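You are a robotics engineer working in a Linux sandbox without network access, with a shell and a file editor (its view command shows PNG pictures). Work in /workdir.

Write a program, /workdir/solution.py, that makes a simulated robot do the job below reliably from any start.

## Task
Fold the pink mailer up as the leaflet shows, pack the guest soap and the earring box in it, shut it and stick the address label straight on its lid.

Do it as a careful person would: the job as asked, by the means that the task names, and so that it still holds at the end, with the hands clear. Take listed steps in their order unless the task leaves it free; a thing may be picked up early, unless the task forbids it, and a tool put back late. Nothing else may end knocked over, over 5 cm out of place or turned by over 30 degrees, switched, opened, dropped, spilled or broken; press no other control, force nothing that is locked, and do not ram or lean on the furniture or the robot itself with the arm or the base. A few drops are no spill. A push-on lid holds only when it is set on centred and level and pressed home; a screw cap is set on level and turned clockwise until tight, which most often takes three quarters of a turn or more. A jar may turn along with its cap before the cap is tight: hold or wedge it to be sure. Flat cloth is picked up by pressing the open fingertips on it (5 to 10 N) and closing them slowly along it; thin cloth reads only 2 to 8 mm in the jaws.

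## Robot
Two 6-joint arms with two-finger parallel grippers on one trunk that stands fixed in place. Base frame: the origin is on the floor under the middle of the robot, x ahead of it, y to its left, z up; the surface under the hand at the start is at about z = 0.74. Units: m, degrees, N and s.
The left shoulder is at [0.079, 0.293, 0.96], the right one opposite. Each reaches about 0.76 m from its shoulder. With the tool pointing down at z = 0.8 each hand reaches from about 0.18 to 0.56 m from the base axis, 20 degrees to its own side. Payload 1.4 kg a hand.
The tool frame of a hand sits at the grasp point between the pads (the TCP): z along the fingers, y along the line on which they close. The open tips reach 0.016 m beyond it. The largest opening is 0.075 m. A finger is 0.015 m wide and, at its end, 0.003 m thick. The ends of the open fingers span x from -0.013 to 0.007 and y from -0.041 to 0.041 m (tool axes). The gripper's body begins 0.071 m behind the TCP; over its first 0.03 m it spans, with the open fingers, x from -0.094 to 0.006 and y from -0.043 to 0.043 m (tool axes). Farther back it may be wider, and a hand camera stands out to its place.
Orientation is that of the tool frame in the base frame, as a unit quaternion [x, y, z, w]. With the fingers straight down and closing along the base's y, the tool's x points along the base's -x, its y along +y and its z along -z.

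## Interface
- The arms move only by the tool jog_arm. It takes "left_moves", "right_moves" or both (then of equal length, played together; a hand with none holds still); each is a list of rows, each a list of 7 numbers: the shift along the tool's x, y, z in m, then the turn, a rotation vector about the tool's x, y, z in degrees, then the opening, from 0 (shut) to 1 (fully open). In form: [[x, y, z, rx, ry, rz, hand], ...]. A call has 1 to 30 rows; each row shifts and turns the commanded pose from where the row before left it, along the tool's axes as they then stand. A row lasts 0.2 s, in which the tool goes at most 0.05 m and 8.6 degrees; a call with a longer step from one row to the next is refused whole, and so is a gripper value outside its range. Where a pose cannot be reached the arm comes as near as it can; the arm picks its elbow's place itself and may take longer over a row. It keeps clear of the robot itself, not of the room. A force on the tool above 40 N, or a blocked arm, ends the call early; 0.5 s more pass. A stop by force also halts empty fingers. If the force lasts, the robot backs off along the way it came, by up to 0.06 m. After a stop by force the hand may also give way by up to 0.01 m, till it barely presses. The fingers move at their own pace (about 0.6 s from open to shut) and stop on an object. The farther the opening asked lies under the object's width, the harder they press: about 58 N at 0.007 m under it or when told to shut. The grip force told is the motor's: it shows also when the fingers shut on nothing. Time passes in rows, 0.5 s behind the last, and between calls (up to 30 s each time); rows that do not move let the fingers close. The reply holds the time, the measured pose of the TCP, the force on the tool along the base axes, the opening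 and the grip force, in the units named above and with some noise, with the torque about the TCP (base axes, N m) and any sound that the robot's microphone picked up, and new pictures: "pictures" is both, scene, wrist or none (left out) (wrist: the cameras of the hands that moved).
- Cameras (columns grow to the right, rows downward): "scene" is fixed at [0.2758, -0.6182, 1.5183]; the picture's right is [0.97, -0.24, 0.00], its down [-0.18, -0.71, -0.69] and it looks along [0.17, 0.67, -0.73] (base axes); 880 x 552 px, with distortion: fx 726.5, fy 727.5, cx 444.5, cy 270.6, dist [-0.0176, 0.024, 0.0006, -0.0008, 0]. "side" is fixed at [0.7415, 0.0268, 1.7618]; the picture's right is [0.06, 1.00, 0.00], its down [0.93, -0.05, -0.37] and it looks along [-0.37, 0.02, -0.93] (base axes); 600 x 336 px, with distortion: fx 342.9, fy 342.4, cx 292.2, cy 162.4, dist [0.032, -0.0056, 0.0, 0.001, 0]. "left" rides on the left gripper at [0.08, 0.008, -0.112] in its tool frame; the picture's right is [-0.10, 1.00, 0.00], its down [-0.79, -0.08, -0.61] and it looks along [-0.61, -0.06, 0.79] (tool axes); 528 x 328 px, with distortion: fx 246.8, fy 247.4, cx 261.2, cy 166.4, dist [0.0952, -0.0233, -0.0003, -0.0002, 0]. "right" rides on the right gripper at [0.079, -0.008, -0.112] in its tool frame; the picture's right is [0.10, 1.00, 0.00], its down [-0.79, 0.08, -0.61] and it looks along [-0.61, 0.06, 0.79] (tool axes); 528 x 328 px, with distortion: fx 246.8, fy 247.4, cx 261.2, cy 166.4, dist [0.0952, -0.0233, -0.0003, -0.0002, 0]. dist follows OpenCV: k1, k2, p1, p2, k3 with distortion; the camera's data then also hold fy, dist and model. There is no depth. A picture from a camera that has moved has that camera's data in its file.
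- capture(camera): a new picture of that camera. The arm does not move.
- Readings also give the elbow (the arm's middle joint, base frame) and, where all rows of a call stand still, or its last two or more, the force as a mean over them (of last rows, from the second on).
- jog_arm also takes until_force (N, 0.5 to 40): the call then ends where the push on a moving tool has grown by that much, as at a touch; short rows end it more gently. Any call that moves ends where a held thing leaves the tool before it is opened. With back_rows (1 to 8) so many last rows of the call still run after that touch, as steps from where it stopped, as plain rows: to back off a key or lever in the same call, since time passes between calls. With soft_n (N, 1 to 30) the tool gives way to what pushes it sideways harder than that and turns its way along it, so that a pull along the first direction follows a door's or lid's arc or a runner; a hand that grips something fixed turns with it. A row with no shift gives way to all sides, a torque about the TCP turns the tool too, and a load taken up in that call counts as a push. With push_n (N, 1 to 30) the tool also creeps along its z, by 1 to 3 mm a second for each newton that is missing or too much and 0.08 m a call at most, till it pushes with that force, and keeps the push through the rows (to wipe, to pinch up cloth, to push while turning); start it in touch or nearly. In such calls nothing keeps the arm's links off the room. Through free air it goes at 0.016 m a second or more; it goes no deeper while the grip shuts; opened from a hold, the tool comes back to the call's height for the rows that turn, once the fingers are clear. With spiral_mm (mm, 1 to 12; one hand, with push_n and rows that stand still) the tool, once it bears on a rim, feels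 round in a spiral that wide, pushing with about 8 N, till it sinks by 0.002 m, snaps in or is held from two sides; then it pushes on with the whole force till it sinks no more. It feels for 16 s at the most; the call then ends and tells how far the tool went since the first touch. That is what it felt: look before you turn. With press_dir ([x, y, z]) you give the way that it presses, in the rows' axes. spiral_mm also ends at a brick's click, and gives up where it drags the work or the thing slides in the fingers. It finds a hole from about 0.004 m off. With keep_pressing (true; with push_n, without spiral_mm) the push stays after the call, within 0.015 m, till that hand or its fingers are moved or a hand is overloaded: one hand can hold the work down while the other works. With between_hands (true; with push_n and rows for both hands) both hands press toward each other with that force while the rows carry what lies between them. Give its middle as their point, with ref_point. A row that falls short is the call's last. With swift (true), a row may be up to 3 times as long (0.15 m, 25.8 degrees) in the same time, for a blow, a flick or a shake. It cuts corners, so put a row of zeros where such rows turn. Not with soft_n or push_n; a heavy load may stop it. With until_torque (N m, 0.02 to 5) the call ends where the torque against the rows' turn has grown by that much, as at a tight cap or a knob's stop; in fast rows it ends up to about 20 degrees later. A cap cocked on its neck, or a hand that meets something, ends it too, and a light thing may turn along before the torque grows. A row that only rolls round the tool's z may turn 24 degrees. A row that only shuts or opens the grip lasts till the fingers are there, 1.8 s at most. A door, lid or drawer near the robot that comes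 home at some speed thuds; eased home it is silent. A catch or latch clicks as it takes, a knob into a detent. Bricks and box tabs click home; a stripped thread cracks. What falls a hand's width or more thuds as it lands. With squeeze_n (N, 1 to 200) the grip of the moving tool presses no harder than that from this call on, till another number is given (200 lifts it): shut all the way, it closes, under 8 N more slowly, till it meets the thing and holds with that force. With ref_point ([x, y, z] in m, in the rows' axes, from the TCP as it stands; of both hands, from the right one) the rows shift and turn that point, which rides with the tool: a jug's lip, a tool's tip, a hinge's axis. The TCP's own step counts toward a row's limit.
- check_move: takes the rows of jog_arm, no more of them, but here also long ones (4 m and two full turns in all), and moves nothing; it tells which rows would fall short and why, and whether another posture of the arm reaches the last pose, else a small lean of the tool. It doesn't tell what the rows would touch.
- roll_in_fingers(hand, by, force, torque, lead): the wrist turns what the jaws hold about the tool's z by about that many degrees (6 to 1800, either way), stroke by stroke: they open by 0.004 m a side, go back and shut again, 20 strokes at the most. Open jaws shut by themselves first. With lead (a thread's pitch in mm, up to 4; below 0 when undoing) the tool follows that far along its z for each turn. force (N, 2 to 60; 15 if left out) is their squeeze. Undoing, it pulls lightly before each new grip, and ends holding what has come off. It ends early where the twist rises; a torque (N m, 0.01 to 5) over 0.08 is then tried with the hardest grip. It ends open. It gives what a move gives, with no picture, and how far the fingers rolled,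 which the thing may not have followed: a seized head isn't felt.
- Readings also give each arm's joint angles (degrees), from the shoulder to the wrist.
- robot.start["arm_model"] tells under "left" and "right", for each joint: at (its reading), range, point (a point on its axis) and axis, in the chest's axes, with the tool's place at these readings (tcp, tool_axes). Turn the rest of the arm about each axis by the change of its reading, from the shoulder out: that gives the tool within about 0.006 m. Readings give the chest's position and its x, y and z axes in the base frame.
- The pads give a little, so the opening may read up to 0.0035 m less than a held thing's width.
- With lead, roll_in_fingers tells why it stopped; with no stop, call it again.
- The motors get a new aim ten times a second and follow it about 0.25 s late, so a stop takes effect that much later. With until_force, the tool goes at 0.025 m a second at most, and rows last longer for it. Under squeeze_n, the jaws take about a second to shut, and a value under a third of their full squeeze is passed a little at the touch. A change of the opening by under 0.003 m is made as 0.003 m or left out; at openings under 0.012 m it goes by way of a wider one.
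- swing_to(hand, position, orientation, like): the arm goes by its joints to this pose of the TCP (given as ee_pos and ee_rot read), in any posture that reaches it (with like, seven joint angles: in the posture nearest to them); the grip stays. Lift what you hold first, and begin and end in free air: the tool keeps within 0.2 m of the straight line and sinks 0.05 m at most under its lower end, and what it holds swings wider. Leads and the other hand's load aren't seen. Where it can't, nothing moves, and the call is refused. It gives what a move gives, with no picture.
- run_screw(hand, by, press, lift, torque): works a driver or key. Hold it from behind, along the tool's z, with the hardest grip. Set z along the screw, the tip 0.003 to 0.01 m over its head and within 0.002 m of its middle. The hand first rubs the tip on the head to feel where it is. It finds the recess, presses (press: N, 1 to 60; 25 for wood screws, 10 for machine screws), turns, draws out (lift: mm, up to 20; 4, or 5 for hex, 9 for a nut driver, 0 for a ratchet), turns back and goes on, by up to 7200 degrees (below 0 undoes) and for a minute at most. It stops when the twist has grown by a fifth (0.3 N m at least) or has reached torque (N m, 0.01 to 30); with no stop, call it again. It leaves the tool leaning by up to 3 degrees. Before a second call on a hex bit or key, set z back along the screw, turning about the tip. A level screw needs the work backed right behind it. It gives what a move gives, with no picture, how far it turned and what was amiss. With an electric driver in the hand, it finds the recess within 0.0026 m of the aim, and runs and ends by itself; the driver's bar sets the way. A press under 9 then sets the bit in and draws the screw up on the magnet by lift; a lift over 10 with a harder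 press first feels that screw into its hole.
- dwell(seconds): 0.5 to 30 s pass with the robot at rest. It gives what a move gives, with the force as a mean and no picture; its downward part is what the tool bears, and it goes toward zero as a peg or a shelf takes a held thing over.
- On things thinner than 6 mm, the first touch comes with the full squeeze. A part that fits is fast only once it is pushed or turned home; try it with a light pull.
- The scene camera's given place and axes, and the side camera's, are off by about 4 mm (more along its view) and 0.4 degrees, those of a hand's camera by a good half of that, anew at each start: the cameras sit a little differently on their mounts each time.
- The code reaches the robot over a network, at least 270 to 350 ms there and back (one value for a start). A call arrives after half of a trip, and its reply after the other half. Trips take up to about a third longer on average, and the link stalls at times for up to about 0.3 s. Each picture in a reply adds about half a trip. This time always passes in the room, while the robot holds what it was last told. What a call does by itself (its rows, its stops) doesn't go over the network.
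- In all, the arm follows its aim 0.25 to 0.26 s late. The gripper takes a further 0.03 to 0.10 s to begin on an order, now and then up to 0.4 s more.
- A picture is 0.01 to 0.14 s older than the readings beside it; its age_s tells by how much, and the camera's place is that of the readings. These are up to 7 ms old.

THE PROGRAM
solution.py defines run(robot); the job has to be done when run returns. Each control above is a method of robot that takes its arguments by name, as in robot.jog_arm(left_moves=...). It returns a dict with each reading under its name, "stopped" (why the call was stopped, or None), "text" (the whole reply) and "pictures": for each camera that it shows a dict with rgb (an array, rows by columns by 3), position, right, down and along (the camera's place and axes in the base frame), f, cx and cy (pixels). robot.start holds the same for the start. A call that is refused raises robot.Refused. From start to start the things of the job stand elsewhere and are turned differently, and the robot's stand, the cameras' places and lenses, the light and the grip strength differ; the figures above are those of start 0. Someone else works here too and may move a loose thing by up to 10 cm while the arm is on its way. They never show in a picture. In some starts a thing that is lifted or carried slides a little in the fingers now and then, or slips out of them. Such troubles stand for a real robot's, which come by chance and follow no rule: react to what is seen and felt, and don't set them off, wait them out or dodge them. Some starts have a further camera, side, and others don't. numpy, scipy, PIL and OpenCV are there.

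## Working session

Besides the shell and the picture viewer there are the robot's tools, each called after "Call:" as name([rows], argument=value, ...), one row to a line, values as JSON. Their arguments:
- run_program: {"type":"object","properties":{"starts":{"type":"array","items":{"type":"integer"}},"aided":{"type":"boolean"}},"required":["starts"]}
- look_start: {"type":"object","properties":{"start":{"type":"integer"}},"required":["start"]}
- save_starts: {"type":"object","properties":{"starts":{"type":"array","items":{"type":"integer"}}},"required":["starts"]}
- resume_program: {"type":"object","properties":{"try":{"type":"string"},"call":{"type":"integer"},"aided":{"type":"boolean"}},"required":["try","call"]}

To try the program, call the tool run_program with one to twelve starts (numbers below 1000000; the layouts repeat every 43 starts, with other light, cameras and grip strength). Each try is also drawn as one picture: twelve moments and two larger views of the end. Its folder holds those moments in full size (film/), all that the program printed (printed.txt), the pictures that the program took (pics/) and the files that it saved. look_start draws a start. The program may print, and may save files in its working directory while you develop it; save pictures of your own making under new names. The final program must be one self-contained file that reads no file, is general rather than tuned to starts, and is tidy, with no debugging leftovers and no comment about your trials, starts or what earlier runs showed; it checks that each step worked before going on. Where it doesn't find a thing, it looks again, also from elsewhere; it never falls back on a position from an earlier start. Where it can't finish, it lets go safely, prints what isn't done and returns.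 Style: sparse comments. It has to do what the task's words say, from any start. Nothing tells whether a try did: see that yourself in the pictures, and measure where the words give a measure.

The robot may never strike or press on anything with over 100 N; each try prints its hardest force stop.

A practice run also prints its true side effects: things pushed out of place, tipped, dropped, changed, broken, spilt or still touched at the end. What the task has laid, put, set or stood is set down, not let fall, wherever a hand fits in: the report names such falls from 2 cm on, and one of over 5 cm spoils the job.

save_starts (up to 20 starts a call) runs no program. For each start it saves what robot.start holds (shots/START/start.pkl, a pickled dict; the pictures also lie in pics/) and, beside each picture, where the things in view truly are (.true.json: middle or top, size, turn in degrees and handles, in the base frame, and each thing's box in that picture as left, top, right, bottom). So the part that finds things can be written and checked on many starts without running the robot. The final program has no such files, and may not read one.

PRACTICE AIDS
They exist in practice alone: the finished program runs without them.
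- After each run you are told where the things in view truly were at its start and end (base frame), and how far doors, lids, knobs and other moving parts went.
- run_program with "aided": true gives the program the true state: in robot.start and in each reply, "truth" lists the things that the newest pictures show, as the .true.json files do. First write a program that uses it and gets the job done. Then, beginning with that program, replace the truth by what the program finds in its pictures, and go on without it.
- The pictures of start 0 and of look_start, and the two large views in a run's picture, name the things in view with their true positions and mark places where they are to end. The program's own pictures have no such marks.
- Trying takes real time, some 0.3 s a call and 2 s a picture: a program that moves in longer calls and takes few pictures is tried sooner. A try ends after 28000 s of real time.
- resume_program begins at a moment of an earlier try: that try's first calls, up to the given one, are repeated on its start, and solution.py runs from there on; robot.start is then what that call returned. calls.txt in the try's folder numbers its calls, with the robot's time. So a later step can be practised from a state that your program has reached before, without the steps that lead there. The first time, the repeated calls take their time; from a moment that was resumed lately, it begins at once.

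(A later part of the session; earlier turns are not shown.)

```bash
cd /workdir && sed -n 1,560p dev/core.py
```

```text
import itertools
import re

import cv2
import numpy as np
from scipy.ndimage import grey_erosion, map_coordinates
from scipy.optimize import least_squares
from scipy.spatial.transform import Rotation

# Lengths are in mm and angles in degrees. The mailer's frame has its origin on the table under
# the middle of the base, X to the right and Y toward the lid.
HANDS = ("left", "right")
OTHER = {"left": "right", "right": "left"}
SIDE = {"left": -1, "right": 1}
TABLE = 740.0
X, Y, Z = np.eye(3)
OPEN = 75.0
CARD = 3.0
NEAR, FAR = 170, 760


class Trouble(Exception):
    pass


class Unreachable(Trouble):
    pass


class Blocked(Trouble):
    pass


def vec(*v):
    return np.array(v, float)


def unit(v):
    return np.asarray(v, float) / np.linalg.norm(v)


def sin(a):
    return np.sin(np.radians(a))


def cos(a):
    return np.cos(np.radians(a))


def wrap(a, period=360.0):
    return (a + period / 2) % period - period / 2


def rot(v):
    return cv2.Rodrigues(np.radians(np.asarray(v, float)))[0]


def rotvec(R):
    return np.degrees(cv2.Rodrigues(R)[0].ravel())


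def pose(p=(0, 0, 0), R=None):
    T = np.eye(4)
    T[:3, 3] = p
    if R is not None:
        T[:3, :3] = R
    return T


def inv(T):
    return pose(-T[:3, :3].T @ T[:3, 3], T[:3, :3].T)


def at(T, P):
    return np.asarray(P, float) @ T[:3, :3].T + T[:3, 3]


def about(point, v):
    R = rot(v)
    return pose(point - R @ point, R)


def nudge(x):
    return pose(x[:3], rot(x[3:]))


def offset(T):
    return np.r_[T[:3, 3], rotvec(T[:3, :3])]


def blend(A, B, s):
    R = A[:3, :3] @ rot(s * rotvec(A[:3, :3].T @ B[:3, :3]))
    return pose(A[:3, 3] + s * (B[:3, 3] - A[:3, 3]), R)


def flat_pose(x, y, yaw):
    return pose((x, y, TABLE), rot((0, 0, yaw)))


def yaw_of(T):
    return np.degrees(np.arctan2(T[1, 0], T[0, 0]))


def climb(score, P, steps, turn):
    """Shifts and turns a pose on the table, in ever smaller steps, while its score rises."""
    for step in steps:
        moves = [np.eye(4)] + [nudge(sign * step * e) for e in np.diag(vec(1, 1, 0, 0, 0, turn))[[0, 1, 5]] for sign in (1, -1)]
        for _ in range(6):
            best = np.argmax([score(P @ move) for move in moves])
            P = P @ moves[best]
            if not best:
                break
    return P


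def carried(T):
    """Turns a small shift and turn in T's frame into the same motion in T's parent frame."""
    R = T[:3, :3]
    A = np.zeros((6, 6))
    A[:3, :3] = A[3:, 3:] = R
    A[:3, 3:] = np.cross(T[:3, 3], R.T).T * np.pi / 180
    return A


# ---------------------------------------------------------------- the blank

def make_panels():
    def mirrored(half):
        return half + [(-x, y) for x, y in half[::-1] if x]

    def strip(a, b, ya, yb):
        return [(a, -ya), (b, -yb), (b, yb), (a, ya)]

    panels = {
        "base": (None, (0, 51.5), -X, strip(-93.3, 93.3, 51.5, 51.5)),
        "front": ("base", (0, -51.5), -X, mirrored(
            [(0, -102), (7, -105), (10, -112), (90, -112), (90, -51.5)])),
        "back": (None, (0, 51.5), X, mirrored([(90, 51.5), (90, 112.4)])),
        "lid": ("back", (0, 112.4), X, mirrored([(82.1, 112.4), (82.1, 212.1)])),
        "tuck": ("lid", (0, 212.1), X, mirrored([(79, 212.1), (79, 250), (74, 262), (62, 267)])),
    }
    ear = [(90, 54), (135, 54), (139, 58), (139, 94), (114, 109), (90, 110)]
    wing = [(82.1, 113), (100, 118), (120, 133), (135, 158), (135, 188), (82.1, 205)]
    for hand, s in SIDE.items():
        for name, parent, x, shape in (
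                ("front ear", "front", 90, [(a, -b) for a, b in ear[::-1]]),
                ("back ear", "back", 90, ear),
                ("wing", "lid", 82.1, wing),
                ("wall", "base", 93.3, strip(93.3, 154.3, 52, 52)),
                ("top", hand + " wall", 154.3, strip(154.3, 161.1, 50, 50)),
                ("inner", hand + " top", 161.1, strip(161.1, 221, 48, 46))):
            panels[f"{hand} {name}"] = (parent, (s * x, 0), -s * Y, [(s * a, b) for a, b in shape[::s]])
    return panels


PANELS = make_panels()


def panel_poses(angles):
    """Each panel's pose. The angles of base and back wall count from the table, the others from their parent."""
    T = {}
    for name, (parent, point, axis, _) in PANELS.items():
        T[name] = T.get(parent, np.eye(4)) @ about(vec(*point, CARD / 2), axis * angles.get(name, 0.0))
    return T


def panel_rim(shape, step=4.0, trim=3.0):
    P = np.c_[shape, np.full(len(shape), CARD)]
    rim = []
    for a, b in zip(P, np.roll(P, -1, 0)):
        t = unit(b - a)
        rim += [(a + t * s, t, np.cross(t, Z)) for s in np.arange(trim, np.linalg.norm(b - a) - trim + 1, step)]
    return np.array(rim)


def blank_outline():
    shapes = [np.array(panel[3], np.float32) for panel in PANELS.values()]
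    rim, owner = [], []
    for name, panel in PANELS.items():
        for point in panel_rim(panel[3]):
            if all(cv2.pointPolygonTest(s, tuple((point[0] + 5 * point[2])[:2]), False) < 0 for s in shapes):
                rim.append(point)
                owner.append(name)
    return np.array(rim), np.array(owner)


def make_atlas():
    atlas = np.full((600, 600), -1, np.int8)
    for k, panel in enumerate(PANELS.values()):
        cv2.fillPoly(atlas, [np.round(np.array(panel[3]) + 299.5).astype(np.int32)], k)
    return atlas


def lineage(name):
    return [name] + lineage(PANELS[name][0]) if name else []


OUTLINE, OWNER = blank_outline()
NAMES = list(PANELS)
ATLAS = make_atlas()
RIMS = [panel_rim(panel[3], 8, 4) for panel in PANELS.values()]
RIM, RIM_PANEL = np.concatenate(RIMS), np.repeat(range(len(RIMS)), [len(rim) for rim in RIMS])
SWINGS = np.array([[hinge in lineage(name) for hinge in NAMES] for name in NAMES])
ROOTS = [NAMES.index("base"), NAMES.index("back")]
HINGES = np.array([(vec(*point, CARD / 2), axis) for _, point, axis, _ in PANELS.values()])


def panel_frames(M, angles):
    return M @ np.array(list(panel_poses(angles).values()))


def eyes(frames):
    """The camera's place in each panel's frame, and the height of the face that it sees."""
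    eye = -np.einsum("...ji,...j->...i", frames[..., :3, :3], frames[..., :3, 3])
    return eye, CARD * (eye[..., 2] > CARD / 2)


def depths(frames, panels, rays):
    """How far along each of a camera's rays each panel lies."""
    eye, face = (a.astype(np.float32) for a in eyes(frames))
    d = frames[..., :3, :3].swapaxes(-1, -2).astype(np.float32) @ rays.T.astype(np.float32)
    s = (face - eye[..., 2])[..., None] / (d[..., 2, :] + 1e-9)
    x, y = (np.clip(s * d[..., i, :] + (eye[..., i, None] + 300), 0, 599).astype(np.int32) for i in (0, 1))
    return np.where((ATLAS[y, x] == np.reshape(panels, (-1, 1))) & (s > 0), s, np.inf)


def first_hit(frames, rays):
    """The panel that each ray meets first, or -1."""
    s = depths(frames, range(len(frames)), rays)
    return np.where(np.isfinite(s.min(0)), s.argmin(0), -1)


# Silhouette of an open finger (tool frame): its outer edge, then the far edge of its inner face.
FINGER_EDGES = ([(7, 55.3, -38), (7, 49.3, -24), (7, 43.9, -10), (7, 41.7, 4), (7, 40.5, 10)],
                [(-7.8, 37.5, 12), (-18.2, 37.5, 0), (-27, 37.5, -14), (-37.5, 37.5, -30)])
FINGER_END = (5.4, 38.7, 16)
TIP = vec(-1, 0, 16)
CARD_TINT = vec(5.32, 5.04, 5.07)


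# ---------------------------------------------------------------- pictures

class View:
    """A picture, with its colours taken relative to the flat card's (tint)."""

    def __init__(self, picture, tint=CARD_TINT):
        self.rgb = np.ascontiguousarray(picture["rgb"])
        axes = np.stack([picture["right"], picture["down"], picture["along"]], 1)
        self.T = pose(1000 * np.asarray(picture["position"]), Rotation.from_matrix(axes).as_matrix())
        self.focal = vec(picture["f"], picture.get("fy", picture["f"]))
        self.centre = vec(picture["cx"], picture["cy"])
        self.dist = list(picture.get("dist", [0.0] * 5))
        self.log = np.log(cv2.GaussianBlur(self.rgb.astype(np.float32), (0, 0), 0.7) + 12) - np.float32(tint)
        self.light, green, blue = cv2.split(self.log)
        self.red, self.pink = self.light - green, blue - green
        self.magenta = self.red + 0.55 * self.pink + 0.15
        self.card = np.where(self.rgb[..., 0] > 247, np.maximum(self.magenta, self.pink + 0.12), self.magenta)
        self.shown = np.clip(np.maximum((self.light + 0.85) / 0.2, self.card / 0.05 - 0.6), 0, 1) * (self.rgb[..., 1] < 244)
        self.heeded = np.ones(self.shown.shape, np.float32)

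    def colour(self, kind):
        """A picture that is above zero where it shows that kind of thing."""
        if kind == "card":
            return self.card
        if kind == "wood":
            return np.minimum(0.09 - abs(self.red + 0.12), -0.23 - self.pink)
        white = np.minimum(self.pink + 0.19, self.red + 0.42)
        if kind == "paper":
            return np.minimum(white, self.light + 0.75)
        if kind == "earring box":
            image = np.minimum(-0.33 - self.magenta, self.pink + 0.27)
        elif kind == "guest soap":
            image = np.minimum(np.maximum(-0.455 - self.pink, -0.245 - self.magenta), -0.22 - self.pink)
        else:
            image = np.minimum(np.minimum(white, -0.06 - self.magenta), self.light + 0.45)
        return cv2.morphologyEx(image, cv2.MORPH_CLOSE, np.ones((7, 7), np.uint8))

    def marks(self, kind):
        """+1 on that kind of thing, -1 on anything else, 0 where it is too dark or bright to tell."""
        feeder = (kind == "label") & (self.pink - self.red > 0.26) & (self.light < -0.3)
        return np.where(self.colour(kind) > 0, 1, -np.maximum(self.shown, feeder)).astype(np.float32) * self.heeded

    def covered(self, corners):
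        """1 inside the picture of a convex shape, 0 round it."""
        return cv2.fillConvexPoly(np.zeros_like(self.heeded), self.project(corners).astype(np.int32), 1)

    def pixels(self, P):
        """Projects points given in the camera's frame."""
        z = np.maximum(P[..., 2], 1e-3)
        x, y = P[..., 0] / z, P[..., 1] / z
        k1, k2, p1, p2, k3 = self.dist
        r2 = np.minimum(x * x + y * y, 2.2)
        g = 1 + r2 * (k1 + r2 * (k2 + r2 * k3))
        u = np.stack([x * g + 2 * p1 * x * y + p2 * (r2 + 2 * x * x),
                      y * g + 2 * p2 * x * y + p1 * (r2 + 2 * y * y)], -1)
        return np.clip(u * self.focal + self.centre, -1e4, 1e4)

    def project(self, P):
        return self.pixels(at(inv(self.T), P))

    def sample(self, image, u):
        return map_coordinates(image, [u[..., 1], u[..., 0]], order=1, cval=np.nan)

    def from_above(self, image, grid):
        u = self.project(grid).astype(np.float32)
        return cv2.remap(image, u[..., 0], u[..., 1], cv2.INTER_LINEAR, borderValue=(np.nan,) * 4)

    def edges(self, T, rim, reach, image, shown):
        """Seeks where the image drops across each rim point (place, tangent, outward). T leads to the camera's frame."""
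        Q = at(T, rim[:, 0])
        u = self.pixels(Q)
        n = (self.pixels(at(T, rim[:, 0] + rim[:, 1])) - u)[:, ::-1] * (1, -1)
        n *= np.sign(((self.pixels(at(T, rim[:, 0] + rim[:, 2])) - u) * n).sum(1))[:, None]
        n /= np.linalg.norm(n, axis=1)[:, None] + 1e-9
        s = np.arange(-reach - 2, reach + 2.01, 0.5)
        line = u[:, None] + n[:, None] * s[:, None]
        level, shown = self.sample(image, line), self.sample(shown, line)
        drop = np.nan_to_num((level[:, :-8] - level[:, 8:]) * np.minimum(shown[:, :-8], shown[:, 8:]))
        peak = drop.max(1)
        near = abs(np.arange(drop.shape[1]) - drop.argmax(1)[:, None]) < 7
        w = np.clip(drop - 0.6 * peak[:, None], 0, None) * near
        miss = w @ s[4:-4] / (w.sum(1) + 1e-9)
        slope = np.stack([((self.pixels(at(nudge(e * 0.05), Q)) - u) * n).sum(1) / 0.05 for e in np.eye(6)], 1)
        return miss, slope, (peak > 0.15) & (abs(miss) < reach - 0.6)

    def fit(self, T, rim, reaches, spread, fingers=False):
        """Refines T. Returns it, its information matrix in the camera's frame and the points that agree."""
        image, shown = self.card, self.shown
        if fingers:
            image, shown = -0.62 * np.exp(np.minimum(self.log.mean(2), -0.1)), np.ones_like(shown)
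        prior, T0 = np.diag(1 / np.asarray(spread, float) ** 2), T
        for reach in reaches:
            miss, slope, found = self.edges(T, rim, reach, image, shown)
            gone = offset(T @ inv(T0))
            x = np.zeros(6)
            for _ in range(6):
                w = found / (1 + ((miss - slope @ x) / max(reach / 5, 0.5)) ** 2) / max(reach / 4, 1) ** 2
                info = slope.T @ (slope * w[:, None])
                x = np.linalg.solve(info + prior, slope.T @ (w * miss) - prior @ gone)
            T = nudge(x) @ T
        return T, info, found & (abs(miss - slope @ x) < 1.2)


def trial_angles(name):
    if name in ("base", "back", "lid"):
        return np.arange(-12 * (name == "lid"), 36 if name == "base" else 97, 4)
    return np.arange(-49 * ("front ear" in name), 120, 7)


class Sight:
    """A picture prepared for following the mailer. Its camera may be off by spread (mm, degrees)."""

    def __init__(self, view, spread):
        self.view, self.T, self.spread = view, view.T, np.repeat(spread, 3)
        self.near = view.T[2, 3] < TABLE + 500
        outer = (view.red - view.pink + 0.12 * view.light) / 0.15
        self.layers = cv2.merge([np.clip(view.card / 0.12, -1, 1), outer, view.light / 0.3, view.shown])
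        cell = 6
        coarse = cv2.blur(self.layers, (3, 3))[cell // 2::cell, cell // 2::cell]
        u = np.stack(np.meshgrid(*(np.arange(n) * cell + cell // 2 for n in coarse.shape[1::-1])), -1)
        rays = cv2.undistortPoints(((u - view.centre) / view.focal).reshape(-1, 1, 2), np.eye(3), np.array(view.dist))[:, 0]
        card, _, _, shown = coarse.reshape(-1, 4).T
        self.rays, self.card = np.c_[rays, np.ones(len(rays))][shown > 0.8], card[shown > 0.8]

    def covered(self, frames):
        return first_hit(inv(self.T) @ frames, self.rays) >= 0

    def edges(self, frames, reach):
        """For the rim points in view: which, where, the way across the edge, its miss (px) and a weight."""
        frames = inv(self.T) @ frames
        F = frames[RIM_PANEL]
        rim = RIM.copy()
        rim[:, 0, 2] = eyes(frames)[1][RIM_PANEL]
        Q, along, outward = (rim @ F[:, :3, :3].swapaxes(1, 2)).swapaxes(0, 1)
        Q = Q + F[:, :3, 3]
        across = np.cross(along, Q)
        across /= np.linalg.norm(across, axis=1)[:, None]
        slant = (across * outward).sum(1)
        across *= np.sign(slant)[:, None]
        u = self.view.pixels(Q)
        k = np.flatnonzero((abs(slant) > 0.2) & (Q[:, 2] > 40) & (abs(u - self.view.centre) < self.view.centre - 3).all(1))
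        inside, outside = first_hit(frames, np.r_[Q[k] - 2 * outward[k], Q[k] + 5 * across[k]]).reshape(2, -1)
        alike = (outside >= 0) & ((frames[outside, :3, 2] * F[k, :3, 2]).sum(1) > 0.85)
        keep = (inside == RIM_PANEL[k]) & ~alike
        k, free = k[keep], outside[keep] < 0
        if not len(k):
            return k, Q[k], Q[k], np.zeros(0), np.zeros(0), 0
        Q, u = Q[k], u[k]
        scale = np.linalg.norm(Q, axis=1)[:, None] / self.view.focal[0]
        s = np.arange(-reach - 2.0, reach + 2.1)
        line = (u[:, None] + (self.view.pixels(Q + across[k] * scale) - u)[:, None] * s[:, None]).astype(np.float32)
        profile = cv2.remap(self.layers, line[..., 0], line[..., 1], cv2.INTER_LINEAR)
        inner, outer = (profile[:, :-4] + profile[:, 1:-3]) / 2, (profile[:, 3:-1] + profile[:, 4:]) / 2
        step = inner - outer
        strength = np.maximum(step[..., 0] / 1.5, ~free[:, None] * np.tanh(np.hypot(step[..., 1], step[..., 2])) * 0.8)
        strength *= (inner[..., 0] > 0) * np.minimum(inner[..., 3], outer[..., 3])
        s = s[2:-2]
        best = (strength * (1 - 0.4 * abs(s) / reach)).argmax(1)
        peak = strength[np.arange(len(k)), best]
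        w = np.clip(strength - 0.6 * peak[:, None], 0, None) * (abs(s - s[best, None]) < 3)
        miss = w @ s / (w.sum(1) + 1e-9)
        weight = np.clip(2.5 * peak - 0.6, 0, 1) * (abs(miss) < reach - 0.5)
        return k, Q, across[k] / scale, miss, weight, profile[..., 3].min(1).sum()


class Tracker:
    """Fits the mailer's place and the angles of its creases, of which only the loose ones give much, to pictures."""

    def __init__(self, sights, M, angles, loose):
        self.sights, self.M, self.M0 = sights, M, M
        self.angles = np.array([angles[name] for name in NAMES], float)
        self.expected = self.angles.copy()
        self.leeway = np.array([8 if name in loose else 1.2 for name in NAMES])
        for sight in sights:
            sight.T = sight.view.T

    def frames(self):
        return panel_frames(self.M, dict(zip(NAMES, self.angles)))

    def hinges(self, frames):
        points, axes = (frames[:, :3, :3] @ HINGES.swapaxes(1, 2)).transpose(2, 0, 1)
        return points + frames[:, :3, 3], axes

    def refine(self, reaches):
        n = 3 + len(NAMES)
        sigma = np.concatenate([(12, 12, 4), self.leeway] + [sight.spread for sight in self.sights])
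        for reach in reaches:
            frames, rows, misses, weights = self.frames(), [], [], []
            points, axes = self.hinges(frames)
            for i, sight in enumerate(self.sights):
                k, Q, g, miss, weight, _ = sight.edges(frames, reach)
                P, G = at(sight.T, Q), g @ sight.T[:3, :3].T
                J = np.zeros((len(k), len(sigma)))
                J[:, :2] = G @ self.M[:3, :2]
                J[:, 2] = np.radians(np.cross(P - self.M[:3, 3], G)[:, 2])
                J[:, 3:n] = np.radians(np.cross(P, G) @ axes.T - G @ np.cross(axes, points).T) * SWINGS[RIM_PANEL[k]]
                J[:, n + 6 * i:n + 6 * i + 6] = -np.c_[g, np.radians(np.cross(Q, g))]
                noise = np.sqrt(0.5 + 0.6 * (g * g).sum(1) + (reach / 6) ** 2)
                rows.append(J / noise[:, None])
                misses.append(miss / noise)
                weights.append(weight)
            J, miss, weight = map(np.concatenate, (rows, misses, weights))
            gone = np.concatenate([offset(inv(self.M0) @ self.M)[[0, 1, 5]], self.angles - self.expected]
                                  + [offset(inv(sight.view.T) @ sight.T) for sight in self.sights])
            x = np.zeros(len(sigma))
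            for width in (4, 3, 2, 1.5, 1.2, 1.2):
                w = weight / (1 + ((miss - J @ x) / width) ** 2) ** 2 / 3
                H = J.T @ (J * w[:, None]) + np.diag(sigma ** -2)
                x = np.linalg.solve(H, J.T @ (w * miss) - gone / sigma ** 2)
            self.M = self.M @ nudge(vec(x[0], x[1], 0, 0, 0, x[2]))
            self.angles += x[3:n]
            self.angles[ROOTS] = np.maximum(self.angles[ROOTS], 0)
            for sight, shift in zip(self.sights, x[n:].reshape(-1, 6)):
                sight.T = sight.T @ nudge(shift)
        self.seen = np.sqrt(np.diag(np.linalg.inv(H)))[3:n] < 4.5

    def score(self, M, angles, edges=True):
        frames, total = panel_frames(M, dict(zip(NAMES, angles))), 0
        for sight in self.sights:
            total += sight.card[sight.covered(frames)].sum()
            if edges:
                *_, miss, weight, shown = sight.edges(frames, 4)
                total += 1.5 * weight @ np.exp(-miss ** 2 / 12) - 0.6 * shown
        return total

    def search(self, starts):
        """Moves the mailer to where it covers most card."""
        cover = lambda M: self.score(M, self.angles, False)
        self.M = self.M0 = max((climb(cover, M, (64, 32, 16, 8), 0.4) for M in starts), key=cover)

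    def rethink(self, name):
        """Takes another angle for a crease if it fits clearly better."""
        h = NAMES.index(name)
        values = np.r_[self.angles[h], trial_angles(name)]
        scores = np.array([self.score(self.M, np.where(np.arange(len(NAMES)) == h, a, self.angles)) for a in values])
        best = (scores - 5 * np.minimum(abs(values - values[0]) / 20, 1)).argmax()
        self.angles[h] = self.expected[h] = values[best]
        if best:
            self.leeway[h] = 8
        return best > 0

    def follow(self, unsure):
        """Returns the share of the rim in view that is found on an edge."""
        self.refine((22, 14, 8, 5))
        for _ in range(2):
            changed = [self.rethink(name) for name in NAMES if name in unsure]
            self.refine((12, 8, 5, 3) if any(changed) else (3, 3))
            if not any(changed) or len(changed) < 2:
                break
        self.angles = np.where(self.seen & (self.leeway > 2), self.angles, self.expected)
        found = [sight.edges(self.frames(), 4)[3:] for sight in self.sights if sight.near]
        return min((weight @ np.exp(-miss ** 2 / 12) + 15) / (shown + 25) for miss, weight, shown in found)


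def finger_rim():
    rim = []
    for edge, outward in zip(FINGER_EDGES, (Y, -Y)):
        edge = np.array(edge, float)
        for a, b in zip(edge[:-1], edge[1:]):
            rim += [(a + s * (b - a), unit(b - a), outward) for s in (0.2, 0.5, 0.8)]
    rim = np.array(rim + [(FINGER_END, Y, Z)] * 3)
    return np.concatenate([rim, rim * (1, -1, 1)])


FINGERS = finger_rim()


# ---------------------------------------------------------------- arms

class Arm:
    JOINTS = [0, 1, 3, 4, 5, 6]
    STIFFNESS = vec(270, 400, 300, 17, 14, 9)

    def __init__(self, model, chest):
        pick = lambda key: np.array(model[key], float)[self.JOINTS]
        self.home, self.limits = pick("at"), pick("range")
        self.points = at(chest, 1000 * pick("point"))
        self.axes = np.array([chest[:3, :3] @ unit(a) for a in pick("axis")])
        axes = Rotation.from_matrix(np.array(model["tool_axes"]).T).as_matrix()
        self.tool = chest @ pose(1000 * np.array(model["tcp"]), axes)
        self.error = np.zeros(6)
        self.mount = np.eye(4)

    def chain(self, q):
        T, points, axes = np.eye(4), [], []
        for p, a, turn in zip(self.points, self.axes, q - self.home):
            points.append(at(T, p))
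            axes.append(T[:3, :3] @ a)
            T = T @ about(p, a * turn)
        return T @ self.tool, np.array(points), np.array(axes)

    def forward(self, q):
        return self.chain(q)[0]

    def guess(self, T):
        wrist = at(T, (-43, 0, -167))[:2] - self.points[0, :2]
        heading = np.degrees(np.arctan2(wrist[1], wrist[0]))
        roll = wrap(np.degrees(np.arctan2(-T[1, 0], -T[0, 0])) - heading)
        sense = np.sign(self.axes[0, 2])
        return vec(sense * heading, 35, 80, 50, 90, -sense * np.clip(roll, -110, 110))

    def solve(self, T, near=None):
        for q in ([] if near is None else [near]) + [self.guess(T)]:
            for _ in range(30):
                C, points, axes = self.chain(q)
                e = np.r_[T[:3, 3] - C[:3, 3], 3 * rotvec(T[:3, :3] @ C[:3, :3].T)]
                if e @ e < 0.003:
                    return q
                J = np.c_[np.radians(np.cross(axes, C[:3, 3] - points)), 3 * axes].T
                dq = np.linalg.solve(J.T @ J + 0.002 * np.eye(6), J.T @ e)
                q = np.clip(q + dq * min(1, 25 / abs(dq).max()), self.limits[:, 0] - 6, self.limits[:, 1] + 6)
        raise Unreachable("a pose is out of reach")

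    def joints_for(self, T, near=None, margin=0.5):
        """The joint readings at which the tool truly is at T."""
        q = self.solve(T, near) - self.error
        if (q < self.limits[:, 0] + margin).any() or (q > self.limits[:, 1] - margin).any():
            raise Unreachable("a pose lies beyond a joint's range")
        return q
```

```bash
cd /workdir && python3 dev/show.py 061_start205 | sed 's/soap([^)]*) //; s/box([^)]*) //' | grep -n "" | sed -n '140,215p' | cut -c1-260
```

```text
140:156 483s take:925 l[-270 43 9] F[-1 0 3] w75 M(4,0,-1) 
141:157 488s take:927 l[-269 42 8] F[0 -2 2] w45 M(4,0,-1) 
142:158 490s bear:936 l[-268 44 36] F[-1 0 -3] w45 M(4,0,-1) 
143:159 492s bear:936 l[-194 12 82] F[-1 0 -4] w45 M(4,0,-1)  | see 0.80 0.0s [-2 -1  1]
144:161 495s bear:936 l[-32 16 77] F[-3 -5 0] w45 M(5,-2,-1) 
145:162 497s bear:936 l[-37 15 12] F[-3 -5 10] w45 M(5,0,-1) 
146:163 500s put:944 l[-35 14 13] F[-2 0 1] w55 M(3,0,-2) 
147:164 502s lay_in:989 l[-32 -34 106] F[3 3 0] w55 M(3,0,-2) 
148:165 507s retreat:299 M(3,0,-2)  | seeF 0.78 0.0s [ 0 -4  0] | find soap 0.68 [ -2  -2 -12] | find box 0.13 [ 207 -232   20] | find box 0.13 [ 207 -232   20]
149:166 510s pack:969 r[351 -19 172] F[-1 -3 -1] w75 M(3,1,-0) 
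150:167 513s take:913 l[-309 -30 44] F[0 0 2] w75 M(3,1,-0)  | find box 0.79 [-2 -1 -1]
151:168 515s take:925 l[-314 -37 7] F[0 1 2] w75 M(3,1,-0) 
152:169 519s take:927 l[-314 -37 7] F[0 2 3] w49 M(3,1,-0) 
153:170 521s bear:936 l[-315 -35 35] F[0 -1 -3] w49 M(3,1,-0) 
154:171 523s bear:936 l[-193 12 83] F[0 1 -4] w49 M(3,1,-0)  | see 0.82 0.0s [-2 -2  0]
155:173 526s bear:936 l[32 15 78] F[-4 -4 0] w49 M(5,-1,-0) 
156:174 529s bear:936 l[28 14 12] F[-5 -6 9] w49 M(6,-0,-0) 
157:175 532s put:944 l[28 11 12] F[2 2 0] w59 M(6,-0,-0) 
158:176 534s lay_in:989 l[32 -37 105] F[3 3 -1] w59 M(6,-0,-0) 
159:177 539s retreat:299 M(6,-0,-0)  | seeF 0.86 0.0s [ 0 -3  0] | find box 0.85 [-2  0  2]
160:## fill 539s [401.   12.6] -95
161:178 544s watch:249 l[-64 51 106] F[-2 0 1] w2 M(4,-2,-0) B=90 L=1 | see 0.87 0.0s [ 2 -3  1]
162:180 550s fold_tuck:738 l[-63 54 107] F[-3 -2 -2] w2 r[23 25 188] F[1 4 8] w0 M(4,-1,-4) L=4 LWg=5 T=29
163:181 552s fold_tuck:744 l[-63 52 106] F[0 -7 -2] w2 r[22 32 178] F[1 2 8] w0 M(4,-3,-3) L=2
164:182 555s fold_tuck:747 l[-63 52 106] F[-1 1 -2] w2 r[20 39 166] F[2 3 10] w0 M(4,-3,-3) T=34
165:183 558s fold_tuck:749 l[-63 48 107] F[-1 2 -1] w2 r[24 7 238] F[1 0 -2] w0 M(8,-8,-1) L=-1 LWg=3 T=15
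166:184 561s leave:720 l[-147 51 152] F[0 0 -2] w43 M(8,-7,-1) LWg=1
167:185 564s retreat:299 M(8,-7,-1)  | seeF 0.89 0.8s [ 1 -4  0]
168:186 570s watch:249 l[-64 50 108] F[-1 0 2] w2 M(2,-0,-0) L=1 | see 0.83 0.0s [ 4 -3  0]
169:188 576s fold_tuck:738 l[-63 53 108] F[-2 -1 4] w2 r[23 18 186] F[2 0 7] w0 M(3,-0,-3) L=4 T=49
170:189 578s fold_tuck:744 l[-63 53 108] F[0 -4 -1] w2 r[23 14 171] F[0 0 6] w0 M(3,-0,-2) T=82
171:190 580s fold_tuck:747 l[-63 53 108] F[1 5 1] w2 r[28 10 149] F[0 -1 4] w0 M(4,2,-1) T=117
172:191 583s fold_tuck:749 l[-64 52 108] F[0 2 1] w2 r[25 3 237] F[0 1 -2] w0 M(3,-1,-1) F=90 L=2 T=62
173:192 587s leave:720 l[-147 49 152] F[1 3 -1] w44 M(3,-1,-1) 
174:193 590s retreat:299 M(3,-1,-1)  | seeF 0.96 0.7s [ 0 -3  0]
175:194 596s watch:249 l[-64 48 106] F[-1 1 1] w2 M(3,-1,1)  | see 0.79 0.0s [ 3 -3  0]
176:196 603s fold_wing:765 l[-63 45 107] F[-2 5 1] w2 r[63 42 109] F[2 -1 2] w48 M(3,-4,0) RWg=130
177:197 605s fold_wing:767 l[-65 48 107] F[-5 0 1] w2 r[53 42 106] F[9 -5 2] w5 M(-0,-2,-1) L=4 RWg=172
178:198 609s leave:720 l[-147 43 153] F[1 -1 -2] w44 M(-6,2,-3)  | see 0.90 0.1s [ 2 -1  1]
179:201 617s fold_wing:765 l[-62 40 106] F[0 -7 0] w49 r[50 48 109] F[2 0 1] w5 M(-7,9,-5,t1) LWg=116
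180:202 619s fold_wing:767 l[-56 44 104] F[-7 1 5] w48 r[52 48 107] F[4 0 0] w5 M(-4,10,-7) LWg=120
181:203 623s leave:720 r[153 33 110] F[-1 4 -1] w53 M(2,9,-9,t2) RWg=103
182:206 628s locate:234 l[-51 44 107] F[0 2 0] w48 r[153 33 110] F[0 3 0] w53 M(2,9,-9,t2)  | see 0.54 0.3s [-2  1  2] LWg:175/121 RWg:93/103
183:209 632s leave:720 l[-152 31 110] F[-1 5 -1] w52 M(-19,3,-2) LWg=71
184:210 636s retreat:299 l[-161 -108 198] F[-1 4 1] w0 M(-19,3,-2)  | seeF 1.00 0.6s [ 0 -3  0]
185:211 642s watch:249 l[-160 -115 198] F[1 -1 -1] w0 r[90 -27 77] F[3 -3 2] w0 M(3,0,-0) L=2 | see 0.99 0.0s [-1 -3  0]
186:212 644s pin_wall:798 r[81 -25 66] F[6 -3 11] w0 M(-2,2,-0) RI=95 RT=84
187:213 646s pin_wall:799 r[84 -26 64] F[0 1 11] w0 M(-2,2,-0) RI=92 RT=87
188:214 650s watch:249 l[30 31 140] F[-1 -1 4] w56 M(-2,2,-0) L=5 T=116 | see 0.75 0.2s [ 3 -3  0] RI:99/91 LWg:100/71
189:216 654s shut_lid:846 l[33 20 120] F[1 -2 2] w56 r[86 -28 63] F[1 1 15] w0 M(0,0,0) L=7 RI=85 RT=94 T=106
190:217 660s shut_lid:852 l[34 1 106] F[-6 2 10] w53 r[85 -33 64] F[5 0 18] w0 M(-1,-2,1,t5) L=25 T=116
191:218 668s shut_lid:857 l[36 0 86] F[-7 -4 25] w61 r[85 -27 63] F[2 -1 14] w0 M(-1,-2,1) L=18 T=88
192:219 669s shut_lid:857 l[36 0 86] F[-8 -4 25] w61 r[85 -27 63] F[1 -1 15] w0 M(-1,-2,1) 
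193:220 678s shut_lid:858 l[36 0 86] F[-7 -3 25] w61 r[86 -27 63] F[1 -1 15] w0 M(-1,-2,1) 
194:221 682s shut_lid:860 l[-6 -59 177] F[1 3 -1] w63 M(-12,-39,20) L=10 T=58
195:222 684s shut_lid:861 r[99 -23 87] F[-2 2 -2] w0 M(-12,-39,20) LT=95
196:223 689s retreat:299 l[-157 -116 197] F[-1 3 0] w0 M(-12,-39,20) LI=85
197:224 693s locate:234 l[-157 -116 197] F[0 2 0] w0 r[192 -23 197] F[0 0 -2] w0 M(-12,-39,20)  | seeF 1.01 1.4s [-1 -2  0] LWg:100/70 LT:81/95 RT:81/95 LI:99/85
198:227 698s slide:1072 l[-101 -23 48] F[-11 -5 11] w0 r[99 -14 52] F[9 -4 3] w0 M(1,11,2) LBE=91 LFE=91
199:228 701s watch:249 l[-100 -16 49] F[-10 -4 1] w0 r[100 -10 51] F[2 3 2] w0 M(3,16,1)  | see 0.91 0.0s [-2 -5  0] RT:81/94 LT:81/94 RI:99/85 LI:99/85 LWg:100/70
200:229 703s slide:1091 l[-113 -29 48] F[1 1 -1] w0 r[116 -28 47] F[-4 2 -2] w0 M(5,2,-0) 
201:230 706s retreat:299 M(5,2,-0) T=68 | seeF 0.99 0.0s [ 0 -3  0] LWg:100/70 RT:81/94 LT:81/94 RI:99/85 LI:99/85
202:231 711s watch:249 l[-178 -84 196] F[-1 -3 -3] w0 r[87 -25 79] F[0 -2 2] w0 M(3,0,-1)  | see 0.97 0.0s [-1 -2  0] RT:81/94 RI:99/85 LWg:100/70
203:232 713s pin_wall:798 r[85 -26 65] F[4 -1 8] w0 M(3,-1,-1) 
204:233 715s pin_wall:799 r[87 -26 64] F[2 2 12] w0 M(3,-1,-1) 
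205:234 719s watch:249 l[29 26 137] F[-3 -6 5] w56 M(3,-1,-1) L=14 T=115 | see 0.68 0.4s [ 1 -4  1] RT:81/94 L:26/14 RI:99/85 LWg:100/70
206:236 723s shut_lid:846 l[31 8 119] F[0 3 5] w56 r[86 -26 63] F[1 5 14] w0 M(2,1,-1) L=25 LWg=69
207:237 729s shut_lid:852 l[37 2 110] F[-11 -1 17] w54 r[86 -27 63] F[1 1 14] w0 M(1,-3,2,t1) LWg=64
208:238 736s shut_lid:857 l[37 -2 86] F[-12 -4 27] w63 r[86 -25 63] F[0 0 14] w0 M(-0,-5,3) L=20 T=86
209:239 738s shut_lid:857 l[37 -2 86] F[-11 -3 27] w63 r[86 -25 63] F[1 -1 14] w0 M(-0,-5,3) 
210:240 747s shut_lid:858 l[38 -2 86] F[-10 -3 27] w63 r[86 -25 63] F[0 -1 14] w0 M(1,-5,3) 
211:241 751s shut_lid:860 l[-7 -59 176] F[0 1 -1] w62 M(-8,-28,13) STOP row 13 (left hand): the held thing left the tool; the commanded L=12 T=56
212:242 753s shut_lid:861 r[84 -16 104] F[-3 3 -1] w0 M(-8,-28,13) 
213:243 757s retreat:299 M(-8,-28,13) 
214:244 758s settle:869 l[-175 -81 196] F[-1 -2 -2] w0 r[179 -54 202] F[-1 0 -2] w0 M(-8,-28,13) 
215:245 759s settle:869 l[-175 -81 196] F[0 -2 -2] w0 r[179 -54 202] F[0 0 0] w0 M(-8,-28,13) 
```

```bash
cd /workdir && cat dev/show.py && cat dev/first.py && for d in runs/061_*; do echo $d; python3 dev/show.py $(basename $d) 'fold_wing' | sed 's/soap([^)]*) //; s/box([^)]*) //' | cut -c1-170 | head -8; done
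```

```text
"show.py RUN [from-to | regex]: log lines with only the angles that changed"
import sys,glob,re
arg=sys.argv[2] if len(sys.argv)>2 else '0-9999'; rng=re.fullmatch(r'(\d+)-(\d+)',arg)
for d in sorted(glob.glob(f'/workdir/runs/{sys.argv[1]}*')):
    print('==',d.split('/')[-1]); last={}; cur={}; n=0; on=False
    for l in open(d+'/log.txt'):
        l=l.rstrip(); cur.update(re.findall(r' ([A-Za-z]{1,3})=(-?\d+)',l))
        if re.match(r'\d+ \d+s',l):
            n=int(l.split()[0]); ch={k:v for k,v in sorted(cur.items()) if abs(int(v)-int(last.get(k,0)))>1}
            l=re.sub(r' [A-Za-z]{1,3}=-?\d+','',l); l=re.sub(r'(-?\d+\.\d?)(?=[ \]])',lambda m:str(round(float(m.group(1)))),l); l=re.sub(r' +\]',']',re.sub(r'\[ +','[',re.sub(' +',' ',l)))
            if 'retreat' in l: l=re.sub(r' [lr]\[-?(1[7-9]|20)\d -?\d+ [12]\d\d\] F\[[^\]]*\] w\d+','',l)
            l=l.replace('(right hand): the force on the tool passed its limit','R').replace('(left hand): the force on the tool passed its limit','L')+' '+' '.join(f'{k}={v}' for k,v in ch.items())
            on=int(rng[1])<=n<=int(rng[2]) if rng else bool(re.search(arg,l))
            if ' look:' in l and not ch: continue
            if on: print('\n'+l[:230],end=''); last.update(ch)
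            elif rng: last.update(ch)
        elif l.startswith('  '):
            if on or not rng and re.search(arg,l): print(' |'+l[2:150],end='')
        elif on: print('\n'+l[:100],end='')
    print()
"dev top level: dry runs, and hybrid runs in which vision is logged against the truth"
import job,warnings; warnings.simplefilter("ignore")
from job import *
from harness import *
fake=lambda j:isinstance(j.robot.rb,Fake)
TRUE={'label':'address label'}
def true_state(t,A):
    c=1000*np.array(t['centre']); A=dict(A)
    rock=t['tilt'] if t['tilt']>2 and c[2]>743.5 else 0; A['base']=rock
    if 'back' in A: A['back']-=rock
    return flat_pose(c[0],c[1],t['yaw'])@pose((0,-51.5*(1-cos(rock)),0)),A
class Dev:
    bias=np.eye(4); HELP=True
    def note(j,e):
        j.robot.say('TROUBLE',str(e)[:110],[f'{x.name}:{x.lineno}' for x in traceback.extract_tb(e.__traceback__)][1:5]); return e
    def truth(j,n):
        n=TRUE.get(n,n); t=j.robot.O.get(n) or common.load(startno()%43)[1][n]
        return j.bias@flat_pose(1000*t['centre'][0],1000*t['centre'][1],t['yaw'])@pose(R=rot(Z*90*(n=='guest soap')))
    def calibrate(j):
        ok=super().calibrate()
        if fake(j): return True
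        t=j.robot.fresh.get('pink mailer')
        if t: j.bias=j.M@inv(true_state(t,{})[0]); j.robot.say('   calibrated',ok,'bias',offset(inv(true_state(t,{})[0])@j.M)[[0,1,2,5]],*[j.arms[h].error for h in HANDS])
        return ok
    def locate(j,*unsure,free=False):
        if fake(j): j.loose|=set(unsure); return
        before=dict(j.angles); t0=time.process_time(); err=None
        j.share=0
        try: j.share=super().locate(*unsure,free=free)
        except Trouble as e: err=e
        p=j.robot; t=p.fresh.get('pink mailer'); out=f"   see{'F' if free else ''} {j.share:.2f} {time.process_time()-t0:.1f}s"
        A=truth_of({'truth':p.fresh.values()})[1]
        if t:
            M,A=true_state(t,A); M=j.bias@M; d=offset(inv(M)@j.M)[[0,1,5]]; out+=f' {np.round(d).astype(int)}'
            if j.HELP and (np.hypot(*d[:2])>9 or abs(d[2])>5): j.M=M; out+=' HELPED'; err=None
        else: A.pop('back',0)
        for n,a in A.items():
            e=j.angles[n]-a
            if abs(e)>(4 if n in('back','lid','front') else 8):
                out+=f" {short(n) if n!='base' else 'R'}:{j.angles[n]:.0f}/{a:.0f}"
                if j.HELP and abs(e)>20 and (n in unsure or free and n in j.loose) and n!='base' and 'top' not in n and 'inner' not in n: j.angles[n]=a; out+='HELPED'
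        p.say(out); p.sights.append(dict(n=p.n,before=before,unsure=unsure,free=free,M=j.M,angles=dict(j.angles)))
        if err: raise err
    def seek(j,name,views,guess=None):
        if fake(j): return j.truth(name)
        return super().seek(name,views,guess)
    def inside(j,name):
        d=(inv(j.M)@(j.things[name] if fake(j) else j.truth(name)))[:2,3]; true=tuple(d) if (abs(d)<(70,36)).all() else None
        if fake(j): return true
        r=super().inside(name)
        if j.HELP and (bool(r)!=bool(true) or r and np.linalg.norm(d-r)>9): j.robot.say('   inside HELPED',r,true); j.things[name]=turned_like(j.truth(name),j.M,name); return true
        return r
    def label_fit(j):
        if fake(j): return (0,0,0)
        r=super().label_fit(); j.robot.say('   label fit',r and np.array(r),'true',offset(inv(j.M@LABEL_PLACE)@turned_like(j.truth('label'),j.M,'label'))[[0,1,5]]); return r
def spy(j):
    old=job.find_block
    def find(views,kind,size,base,centre,half,*a):
        if fake(j): return 0.9,(j.feeder if kind=='label' else j.things[kind])
        s,P=old(views,kind,size,base,centre,half,*a); T=j.truth(kind)
        j.robot.say(f'   find {kind.split()[-1]} {s:.2f}',np.round(offset(inv(T)@turned_like(P,T,kind))[[0,1,5]]).astype(int)); return s,P
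    job.find_block=find
def faked(cls):
    "in dry runs the ops are taken to work"
    cls.sight=lambda *a,**k:True; cls.balance=lambda *a:0; cls.look=lambda j,h:View(j.robot.start['pictures']['scene'])
    cls.holds=lambda *a:1; cls.chase=lambda *a:0; cls.lag=lambda *a:0
    Stroke.rebase=lambda s,t=0:s; Stroke.stay=lambda s:0; Stroke.touched=lambda s,h:0; Stroke.reached=lambda s:s.p
    def wide(n,w):
        old=getattr(cls,n)
        def g(j,*a):
            j.width=lambda h:w(*a)
            try: return old(j,*a)
            finally: j.__dict__.pop('width',None)
        g.__name__=n; setattr(cls,n,g)
    wide('put',lambda n,*a:SIZES[n][0]); wide('fold_wing',lambda *a:6); wide('shut_lid',lambda *a:30)
    ot=cls.take_label
    def tl(j,*R):
        Stroke.reached=lambda s:s.p+12*Z*(s.force[2]>8)
        try: return ot(j,*R)
        finally: Stroke.reached=lambda s:s.p
    cls.take_label=tl
    op=cls.pin_wall
    def pw(j,h):
        Stroke.reached=lambda s:s.p+5*Z
        try: return op(j,h)
        finally: Stroke.reached=lambda s:s.p
    cls.pin_wall=pw
    oh=cls.haul
    def haul(j,g,*S):
        keep=[(s.p,s.R) for s in S]; oh(j,g,*S)
        for s,k in zip(S,keep): s.p,s.R=k
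    cls.haul=haul
    ol=cls.lock_side
    def lock(j,st,*a): ol(j,st,*a); j.locked.add(st.hand)
    cls.lock_side=lock
    of=cls.fold_front
    def ff(j,h): of(j,h); j.angles.update(base=15,back=0)
    ff.__name__='fold_front'; cls.fold_front=ff
STAGES=['prepare','arrange','make_creases','make_walls','fill','shut','label']
def script(j,frm=0,to=7):
    if fake(j) and not hasattr(type(j),'isfaked'): faked(type(j)); type(j).isfaked=1
    spy(j)
    fails=0
    for n in STAGES[frm:to]:
        j.robot.force=n in getattr(j,'FORCE',())
        while True:
            try:
                if fails and j.feeder is not None: j.clear(*j.loose)
                getattr(j,n)(); break
            except Trouble as e:
                j.note(e); j.robot.say('## FAILED',n); fails+=1
                if fails>1: return j.give_up()
        j.robot.say('##','labelled' if n=='label' else n,f"{j.reply['clock']:.0f}s",j.M[:2,3],round(yaw_of(j.M)),*([j.edge,j.leaflet[:2,3]] if n=='prepare' else [j.work[:2,3]] if n=='arrange' else []))
runs/061_start201
== 061_start201

186 586s fold_wing:765 l[-63 51 112] F[0 0 0] w2 r[61 43 111] F[1 -1 3] w47 M(-12,3,0) B=90 F=89 LBE=90 LFE=90 LI=98 LT=81 LW=90 RBE=90 RFE=90 RI=98 RT=81 RW=90 RWg=121 T
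187 588s fold_wing:767 l[-64 50 112] F[-4 -2 0] w2 r[52 46 108] F[7 -6 3] w5 M(-15,1,-1) RWg=172
191 599s fold_wing:765 l[-62 46 112] F[-1 1 1] w48 r[50 47 109] F[3 -4 0] w5 M(-19,3,-1) LWg=133
192 602s fold_wing:767 l[-53 47 110] F[-5 -7 0] w6 r[51 46 108] F[6 -1 1] w5 M(-16,1,0) LWg=172
runs/061_start202
== 061_start202

159 532s fold_wing:765 l[-62 49 106] F[-1 0 -2] w2 r[61 41 110] F[1 -4 1] w48 M(10,11,-1) B=90 F=89 L=2 LBE=90 LFE=90 LI=98 LT=81 LW=90 RBE=90 RFE=90 RI=98 RT=81 RW=90 RW
160 535s fold_wing:767 l[-64 50 106] F[-5 -2 1] w2 r[52 46 108] F[7 1 2] w5 M(6,11,-2) RWg=172
164 543s fold_wing:765 l[-127 94 121] F[-2 -1 0] w0 r[52 43 108] F[1 -1 1] w5 M(3,10,-5) STOP row 9 (left hand): the held thing left the tool; the commanded p LWg=-34
165 547s fold_wing:765 l[-66 60 107] F[-2 6 1] w47 r[47 20 108] F[2 -2 -2] w5 M(1,-28,3) L=-2 LWg=-140
166 550s fold_wing:767 l[-57 55 102] F[-5 -1 1] w0 r[48 28 109] F[5 -8 0] w5 M(3,-15,0) 
168 559s fold_wing:765 l[-64 47 104] F[-3 -3 1] w48 r[48 42 111] F[5 -5 0] w5 M(2,9,-5,t1) L=2
runs/061_start203
== 061_start203

226 702s fold_wing:765 l[-64 51 113] F[-1 -3 1] w2 r[62 48 105] F[2 -2 2] w48 M(-7,-8,1) B=90 F=90 L=2 LBE=90 LFE=89 LI=96 LT=84 LW=90 RBE=89 RFE=89 RI=90 RT=90 RW=90 RWg
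227 704s fold_wing:767 l[-65 51 112] F[-6 2 3] w2 r[54 49 102] F[10 -5 2] w5 M(-10,-8,0) RWg=172
231 715s fold_wing:765 l[-61 45 115] F[0 -2 2] w48 r[50 52 103] F[0 -1 1] w5 M(-19,-3,-2,t1) LWg=50
232 717s fold_wing:767 l[-58 51 112] F[-10 -3 5] w3 r[53 50 102] F[9 -3 0] w5 M(-12,-6,0) LWg=8 T=60
234 727s fold_wing:765 l[-59 44 117] F[0 -1 1] w48 r[48 51 104] F[0 3 0] w5 M(-18,-4,-1,t1) LWg=46
235 729s fold_wing:767 l[-57 53 113] F[-11 -3 4] w3 r[52 50 102] F[8 -2 3] w5 M(-13,-6,-1) LWg=11 T=54
runs/061_start204
== 061_start204

173 554s fold_wing:765 l[-62 52 112] F[-1 -4 1] w2 r[63 44 109] F[2 -2 2] w48 M(-2,15,1,t1) B=90 F=90 LBE=90 LFE=90 LI=97 LT=82 LW=90 RBE=90 RFE=90 RI=98 RT=82 RW=90 RWg=
174 556s fold_wing:767 l[-65 50 111] F[-5 4 1] w2 r[54 45 106] F[7 -8 3] w5 M(-7,11,0) RWg=172
178 567s fold_wing:765 l[-62 45 112] F[-1 0 1] w48 r[51 50 108] F[0 1 2] w5 M(-14,22,-4,t1) LWg=125
179 570s fold_wing:767 l[-54 49 109] F[-6 -6 0] w7 r[52 45 107] F[5 -1 1] w5 M(-9,12,-0) LWg=172 T=61
runs/061_start205
== 061_start205

196 603s fold_wing:765 l[-63 45 107] F[-2 5 1] w2 r[63 42 109] F[2 -1 2] w48 M(3,-4,0) B=91 F=90 L=3 LBE=90 LFE=90 LI=97 LT=82 LW=90 RBE=90 RFE=90 RI=98 RT=82 RW=90 RWg=1
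197 605s fold_wing:767 l[-65 48 107] F[-5 0 1] w2 r[53 42 106] F[9 -5 2] w5 M(-0,-2,-1) RWg=172
201 617s fold_wing:765 l[-62 40 106] F[0 -7 0] w49 r[50 48 109] F[2 0 1] w5 M(-7,9,-5,t1) LWg=116
202 619s fold_wing:767 l[-56 44 104] F[-7 1 5] w48 r[52 48 107] F[4 0 0] w5 M(-4,10,-7) L=5 LWg=120
runs/061_start206
== 061_start206

280 828s fold_wing:765 l[-64 51 106] F[-3 3 0] w2 r[63 42 107] F[2 -3 1] w48 M(7,8,-0) B=90 F=89 L=2 LBE=90 LFE=89 LI=96 LT=84 LW=90 RBE=90 RFE=89 RI=97 RT=82 RW=90 RWg=1
281 830s fold_wing:767 l[-66 51 106] F[-5 4 0] w2 r[52 45 105] F[6 -2 4] w6 M(4,7,-1) RWg=172
285 841s fold_wing:765 l[-64 46 108] F[-1 -3 1] w48 r[50 47 107] F[2 -1 1] w5 M(-3,15,-4,t1) LWg=127
286 844s fold_wing:767 l[-54 51 105] F[-4 1 3] w8 r[50 44 106] F[3 0 1] w5 M(-2,7,-3) LWg=172
runs/061_start207
== 061_start207

183 569s fold_wing:765 l[-64 50 110] F[-2 3 2] w2 r[63 47 108] F[2 0 2] w47 M(-2,-4,0) B=90 F=89 LBE=90 LFE=89 LI=96 LT=83 LW=90 LWg=2 RBE=90 RFE=89 RI=98 RT=81 RW=90 RWg
184 572s fold_wing:767 l[-66 52 111] F[-6 3 1] w2 r[54 49 105] F[8 -5 1] w5 M(-5,-3,-1) RWg=172
188 582s fold_wing:765 l[-63 44 112] F[0 -5 0] w48 r[52 51 106] F[2 -3 0] w5 M(-12,2,-3,t1) LWg=127
189 585s fold_wing:767 l[-54 48 109] F[-6 -2 1] w6 r[52 48 106] F[4 -1 -1] w5 M(-8,-5,-1) LWg=172
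runs/061_start208
== 061_start208

195 606s fold_wing:765 l[-62 49 105] F[-2 2 1] w2 r[65 43 106] F[2 -5 2] w48 M(-0,7,-0) B=90 F=89 L=2 LBE=90 LFE=90 LI=98 LT=82 LW=90 RBE=90 RFE=90 RI=98 RT=81 RW=90 RWg=
196 609s fold_wing:767 l[-64 49 106] F[-5 1 0] w2 r[55 47 104] F[7 -5 2] w5 M(-2,5,-0) RWg=172
200 620s fold_wing:765 l[-62 43 108] F[-2 0 1] w48 r[52 50 105] F[1 2 0] w5 M(-11,12,-3,t1) LWg=128
201 622s fold_wing:767 l[-53 46 105] F[-3 -4 2] w7 r[53 46 104] F[3 -1 1] w5 M(-7,4,-1,t1) LWg=172
runs/061_start209
== 061_start209

184 573s fold_wing:765 l[-64 50 107] F[-1 -4 1] w2 r[62 42 106] F[2 -2 2] w48 M(-2,4,0) B=90 F=89 L=2 LBE=90 LFE=89 LI=97 LT=82 LW=90 RBE=90 RFE=89 RI=97 RT=82 RW=90 RWg=
185 576s fold_wing:767 l[-66 50 107] F[-6 3 5] w2 r[52 44 104] F[7 -6 3] w5 M(-5,3,-1) RWg=172
189 586s fold_wing:765 l[-64 43 108] F[-1 -4 2] w48 r[50 47 106] F[2 -1 0] w5 M(-11,10,-3,t1) LWg=125
190 588s fold_wing:767 l[-56 50 105] F[-4 -5 1] w7 r[51 43 104] F[4 -2 2] w5 M(-8,4,-2) LWg=172
runs/061_start210
== 061_start210

169 516s fold_wing:765 l[-64 52 110] F[-2 4 1] w2 r[60 44 109] F[1 -3 0] w47 M(-0,16,-0) B=90 F=89 L=2 LBE=90 LFE=89 LI=98 LT=81 LW=90 RBE=90 RFE=89 RI=97 RT=82 RW=90 RWg
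170 519s fold_wing:767 l[-65 51 110] F[-3 -1 1] w2 r[50 47 107] F[6 -4 1] w7 M(-2,13,-0) RWg=172
174 529s fold_wing:765 l[-62 44 108] F[-3 3 0] w48 r[48 50 110] F[2 -4 1] w7 M(-5,22,-3,t1) LWg=124
175 532s fold_wing:767 l[-54 47 107] F[-4 -2 1] w6 r[50 47 109] F[3 2 1] w7 M(-1,15,1,t1) LWg=172
runs/061_start211
== 061_start211

183 566s fold_wing:765 l[-63 49 108] F[-2 1 0] w2 r[60 40 109] F[1 -2 2] w48 M(13,-5,-2) B=90 F=89 L=2 LBE=90 LFE=90 LI=97 LT=82 LW=90 RBE=90 RFE=89 RI=98 RT=82 RW=90 RWg
184 569s fold_wing:767 l[-65 49 107] F[-5 1 2] w2 r[51 44 106] F[6 -3 3] w6 M(10,-5,-3) RWg=172
188 580s fold_wing:765 l[-62 40 108] F[0 0 1] w48 r[49 46 108] F[1 0 0] w5 M(3,5,-7,t1) STOP row 20 (left hand): the held thing left the tool; the commanded LWg=119
189 583s fold_wing:767 l[-48 45 112] F[-1 -5 3] w8 r[49 42 108] F[2 -1 0] w5 M(5,-4,-3,t1) LWg=172 T=31
runs/061_start212
== 061_start212

240 727s fold_wing:765 l[-62 50 108] F[0 -5 2] w2 r[62 42 108] F[2 0 2] w50 M(3,17,-1) B=90 F=90 L=3 LBE=90 LFE=89 LI=96 LT=83 LW=90 RBE=90 RFE=89 RI=98 RT=82 RW=90 RWg=1
241 730s fold_wing:767 l[-63 50 108] F[-6 2 2] w2 r[53 45 105] F[9 -6 1] w5 M(0,16,-2) RWg=172
245 740s fold_wing:765 l[-59 40 105] F[-1 -1 0] w48 r[51 47 108] F[2 -1 0] w5 M(-6,23,-5,t1) LWg=125
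246 742s fold_wing:767 l[-52 46 105] F[-4 -2 1] w7 r[51 42 106] F[6 -3 0] w5 M(-3,15,-2) LWg=172
```

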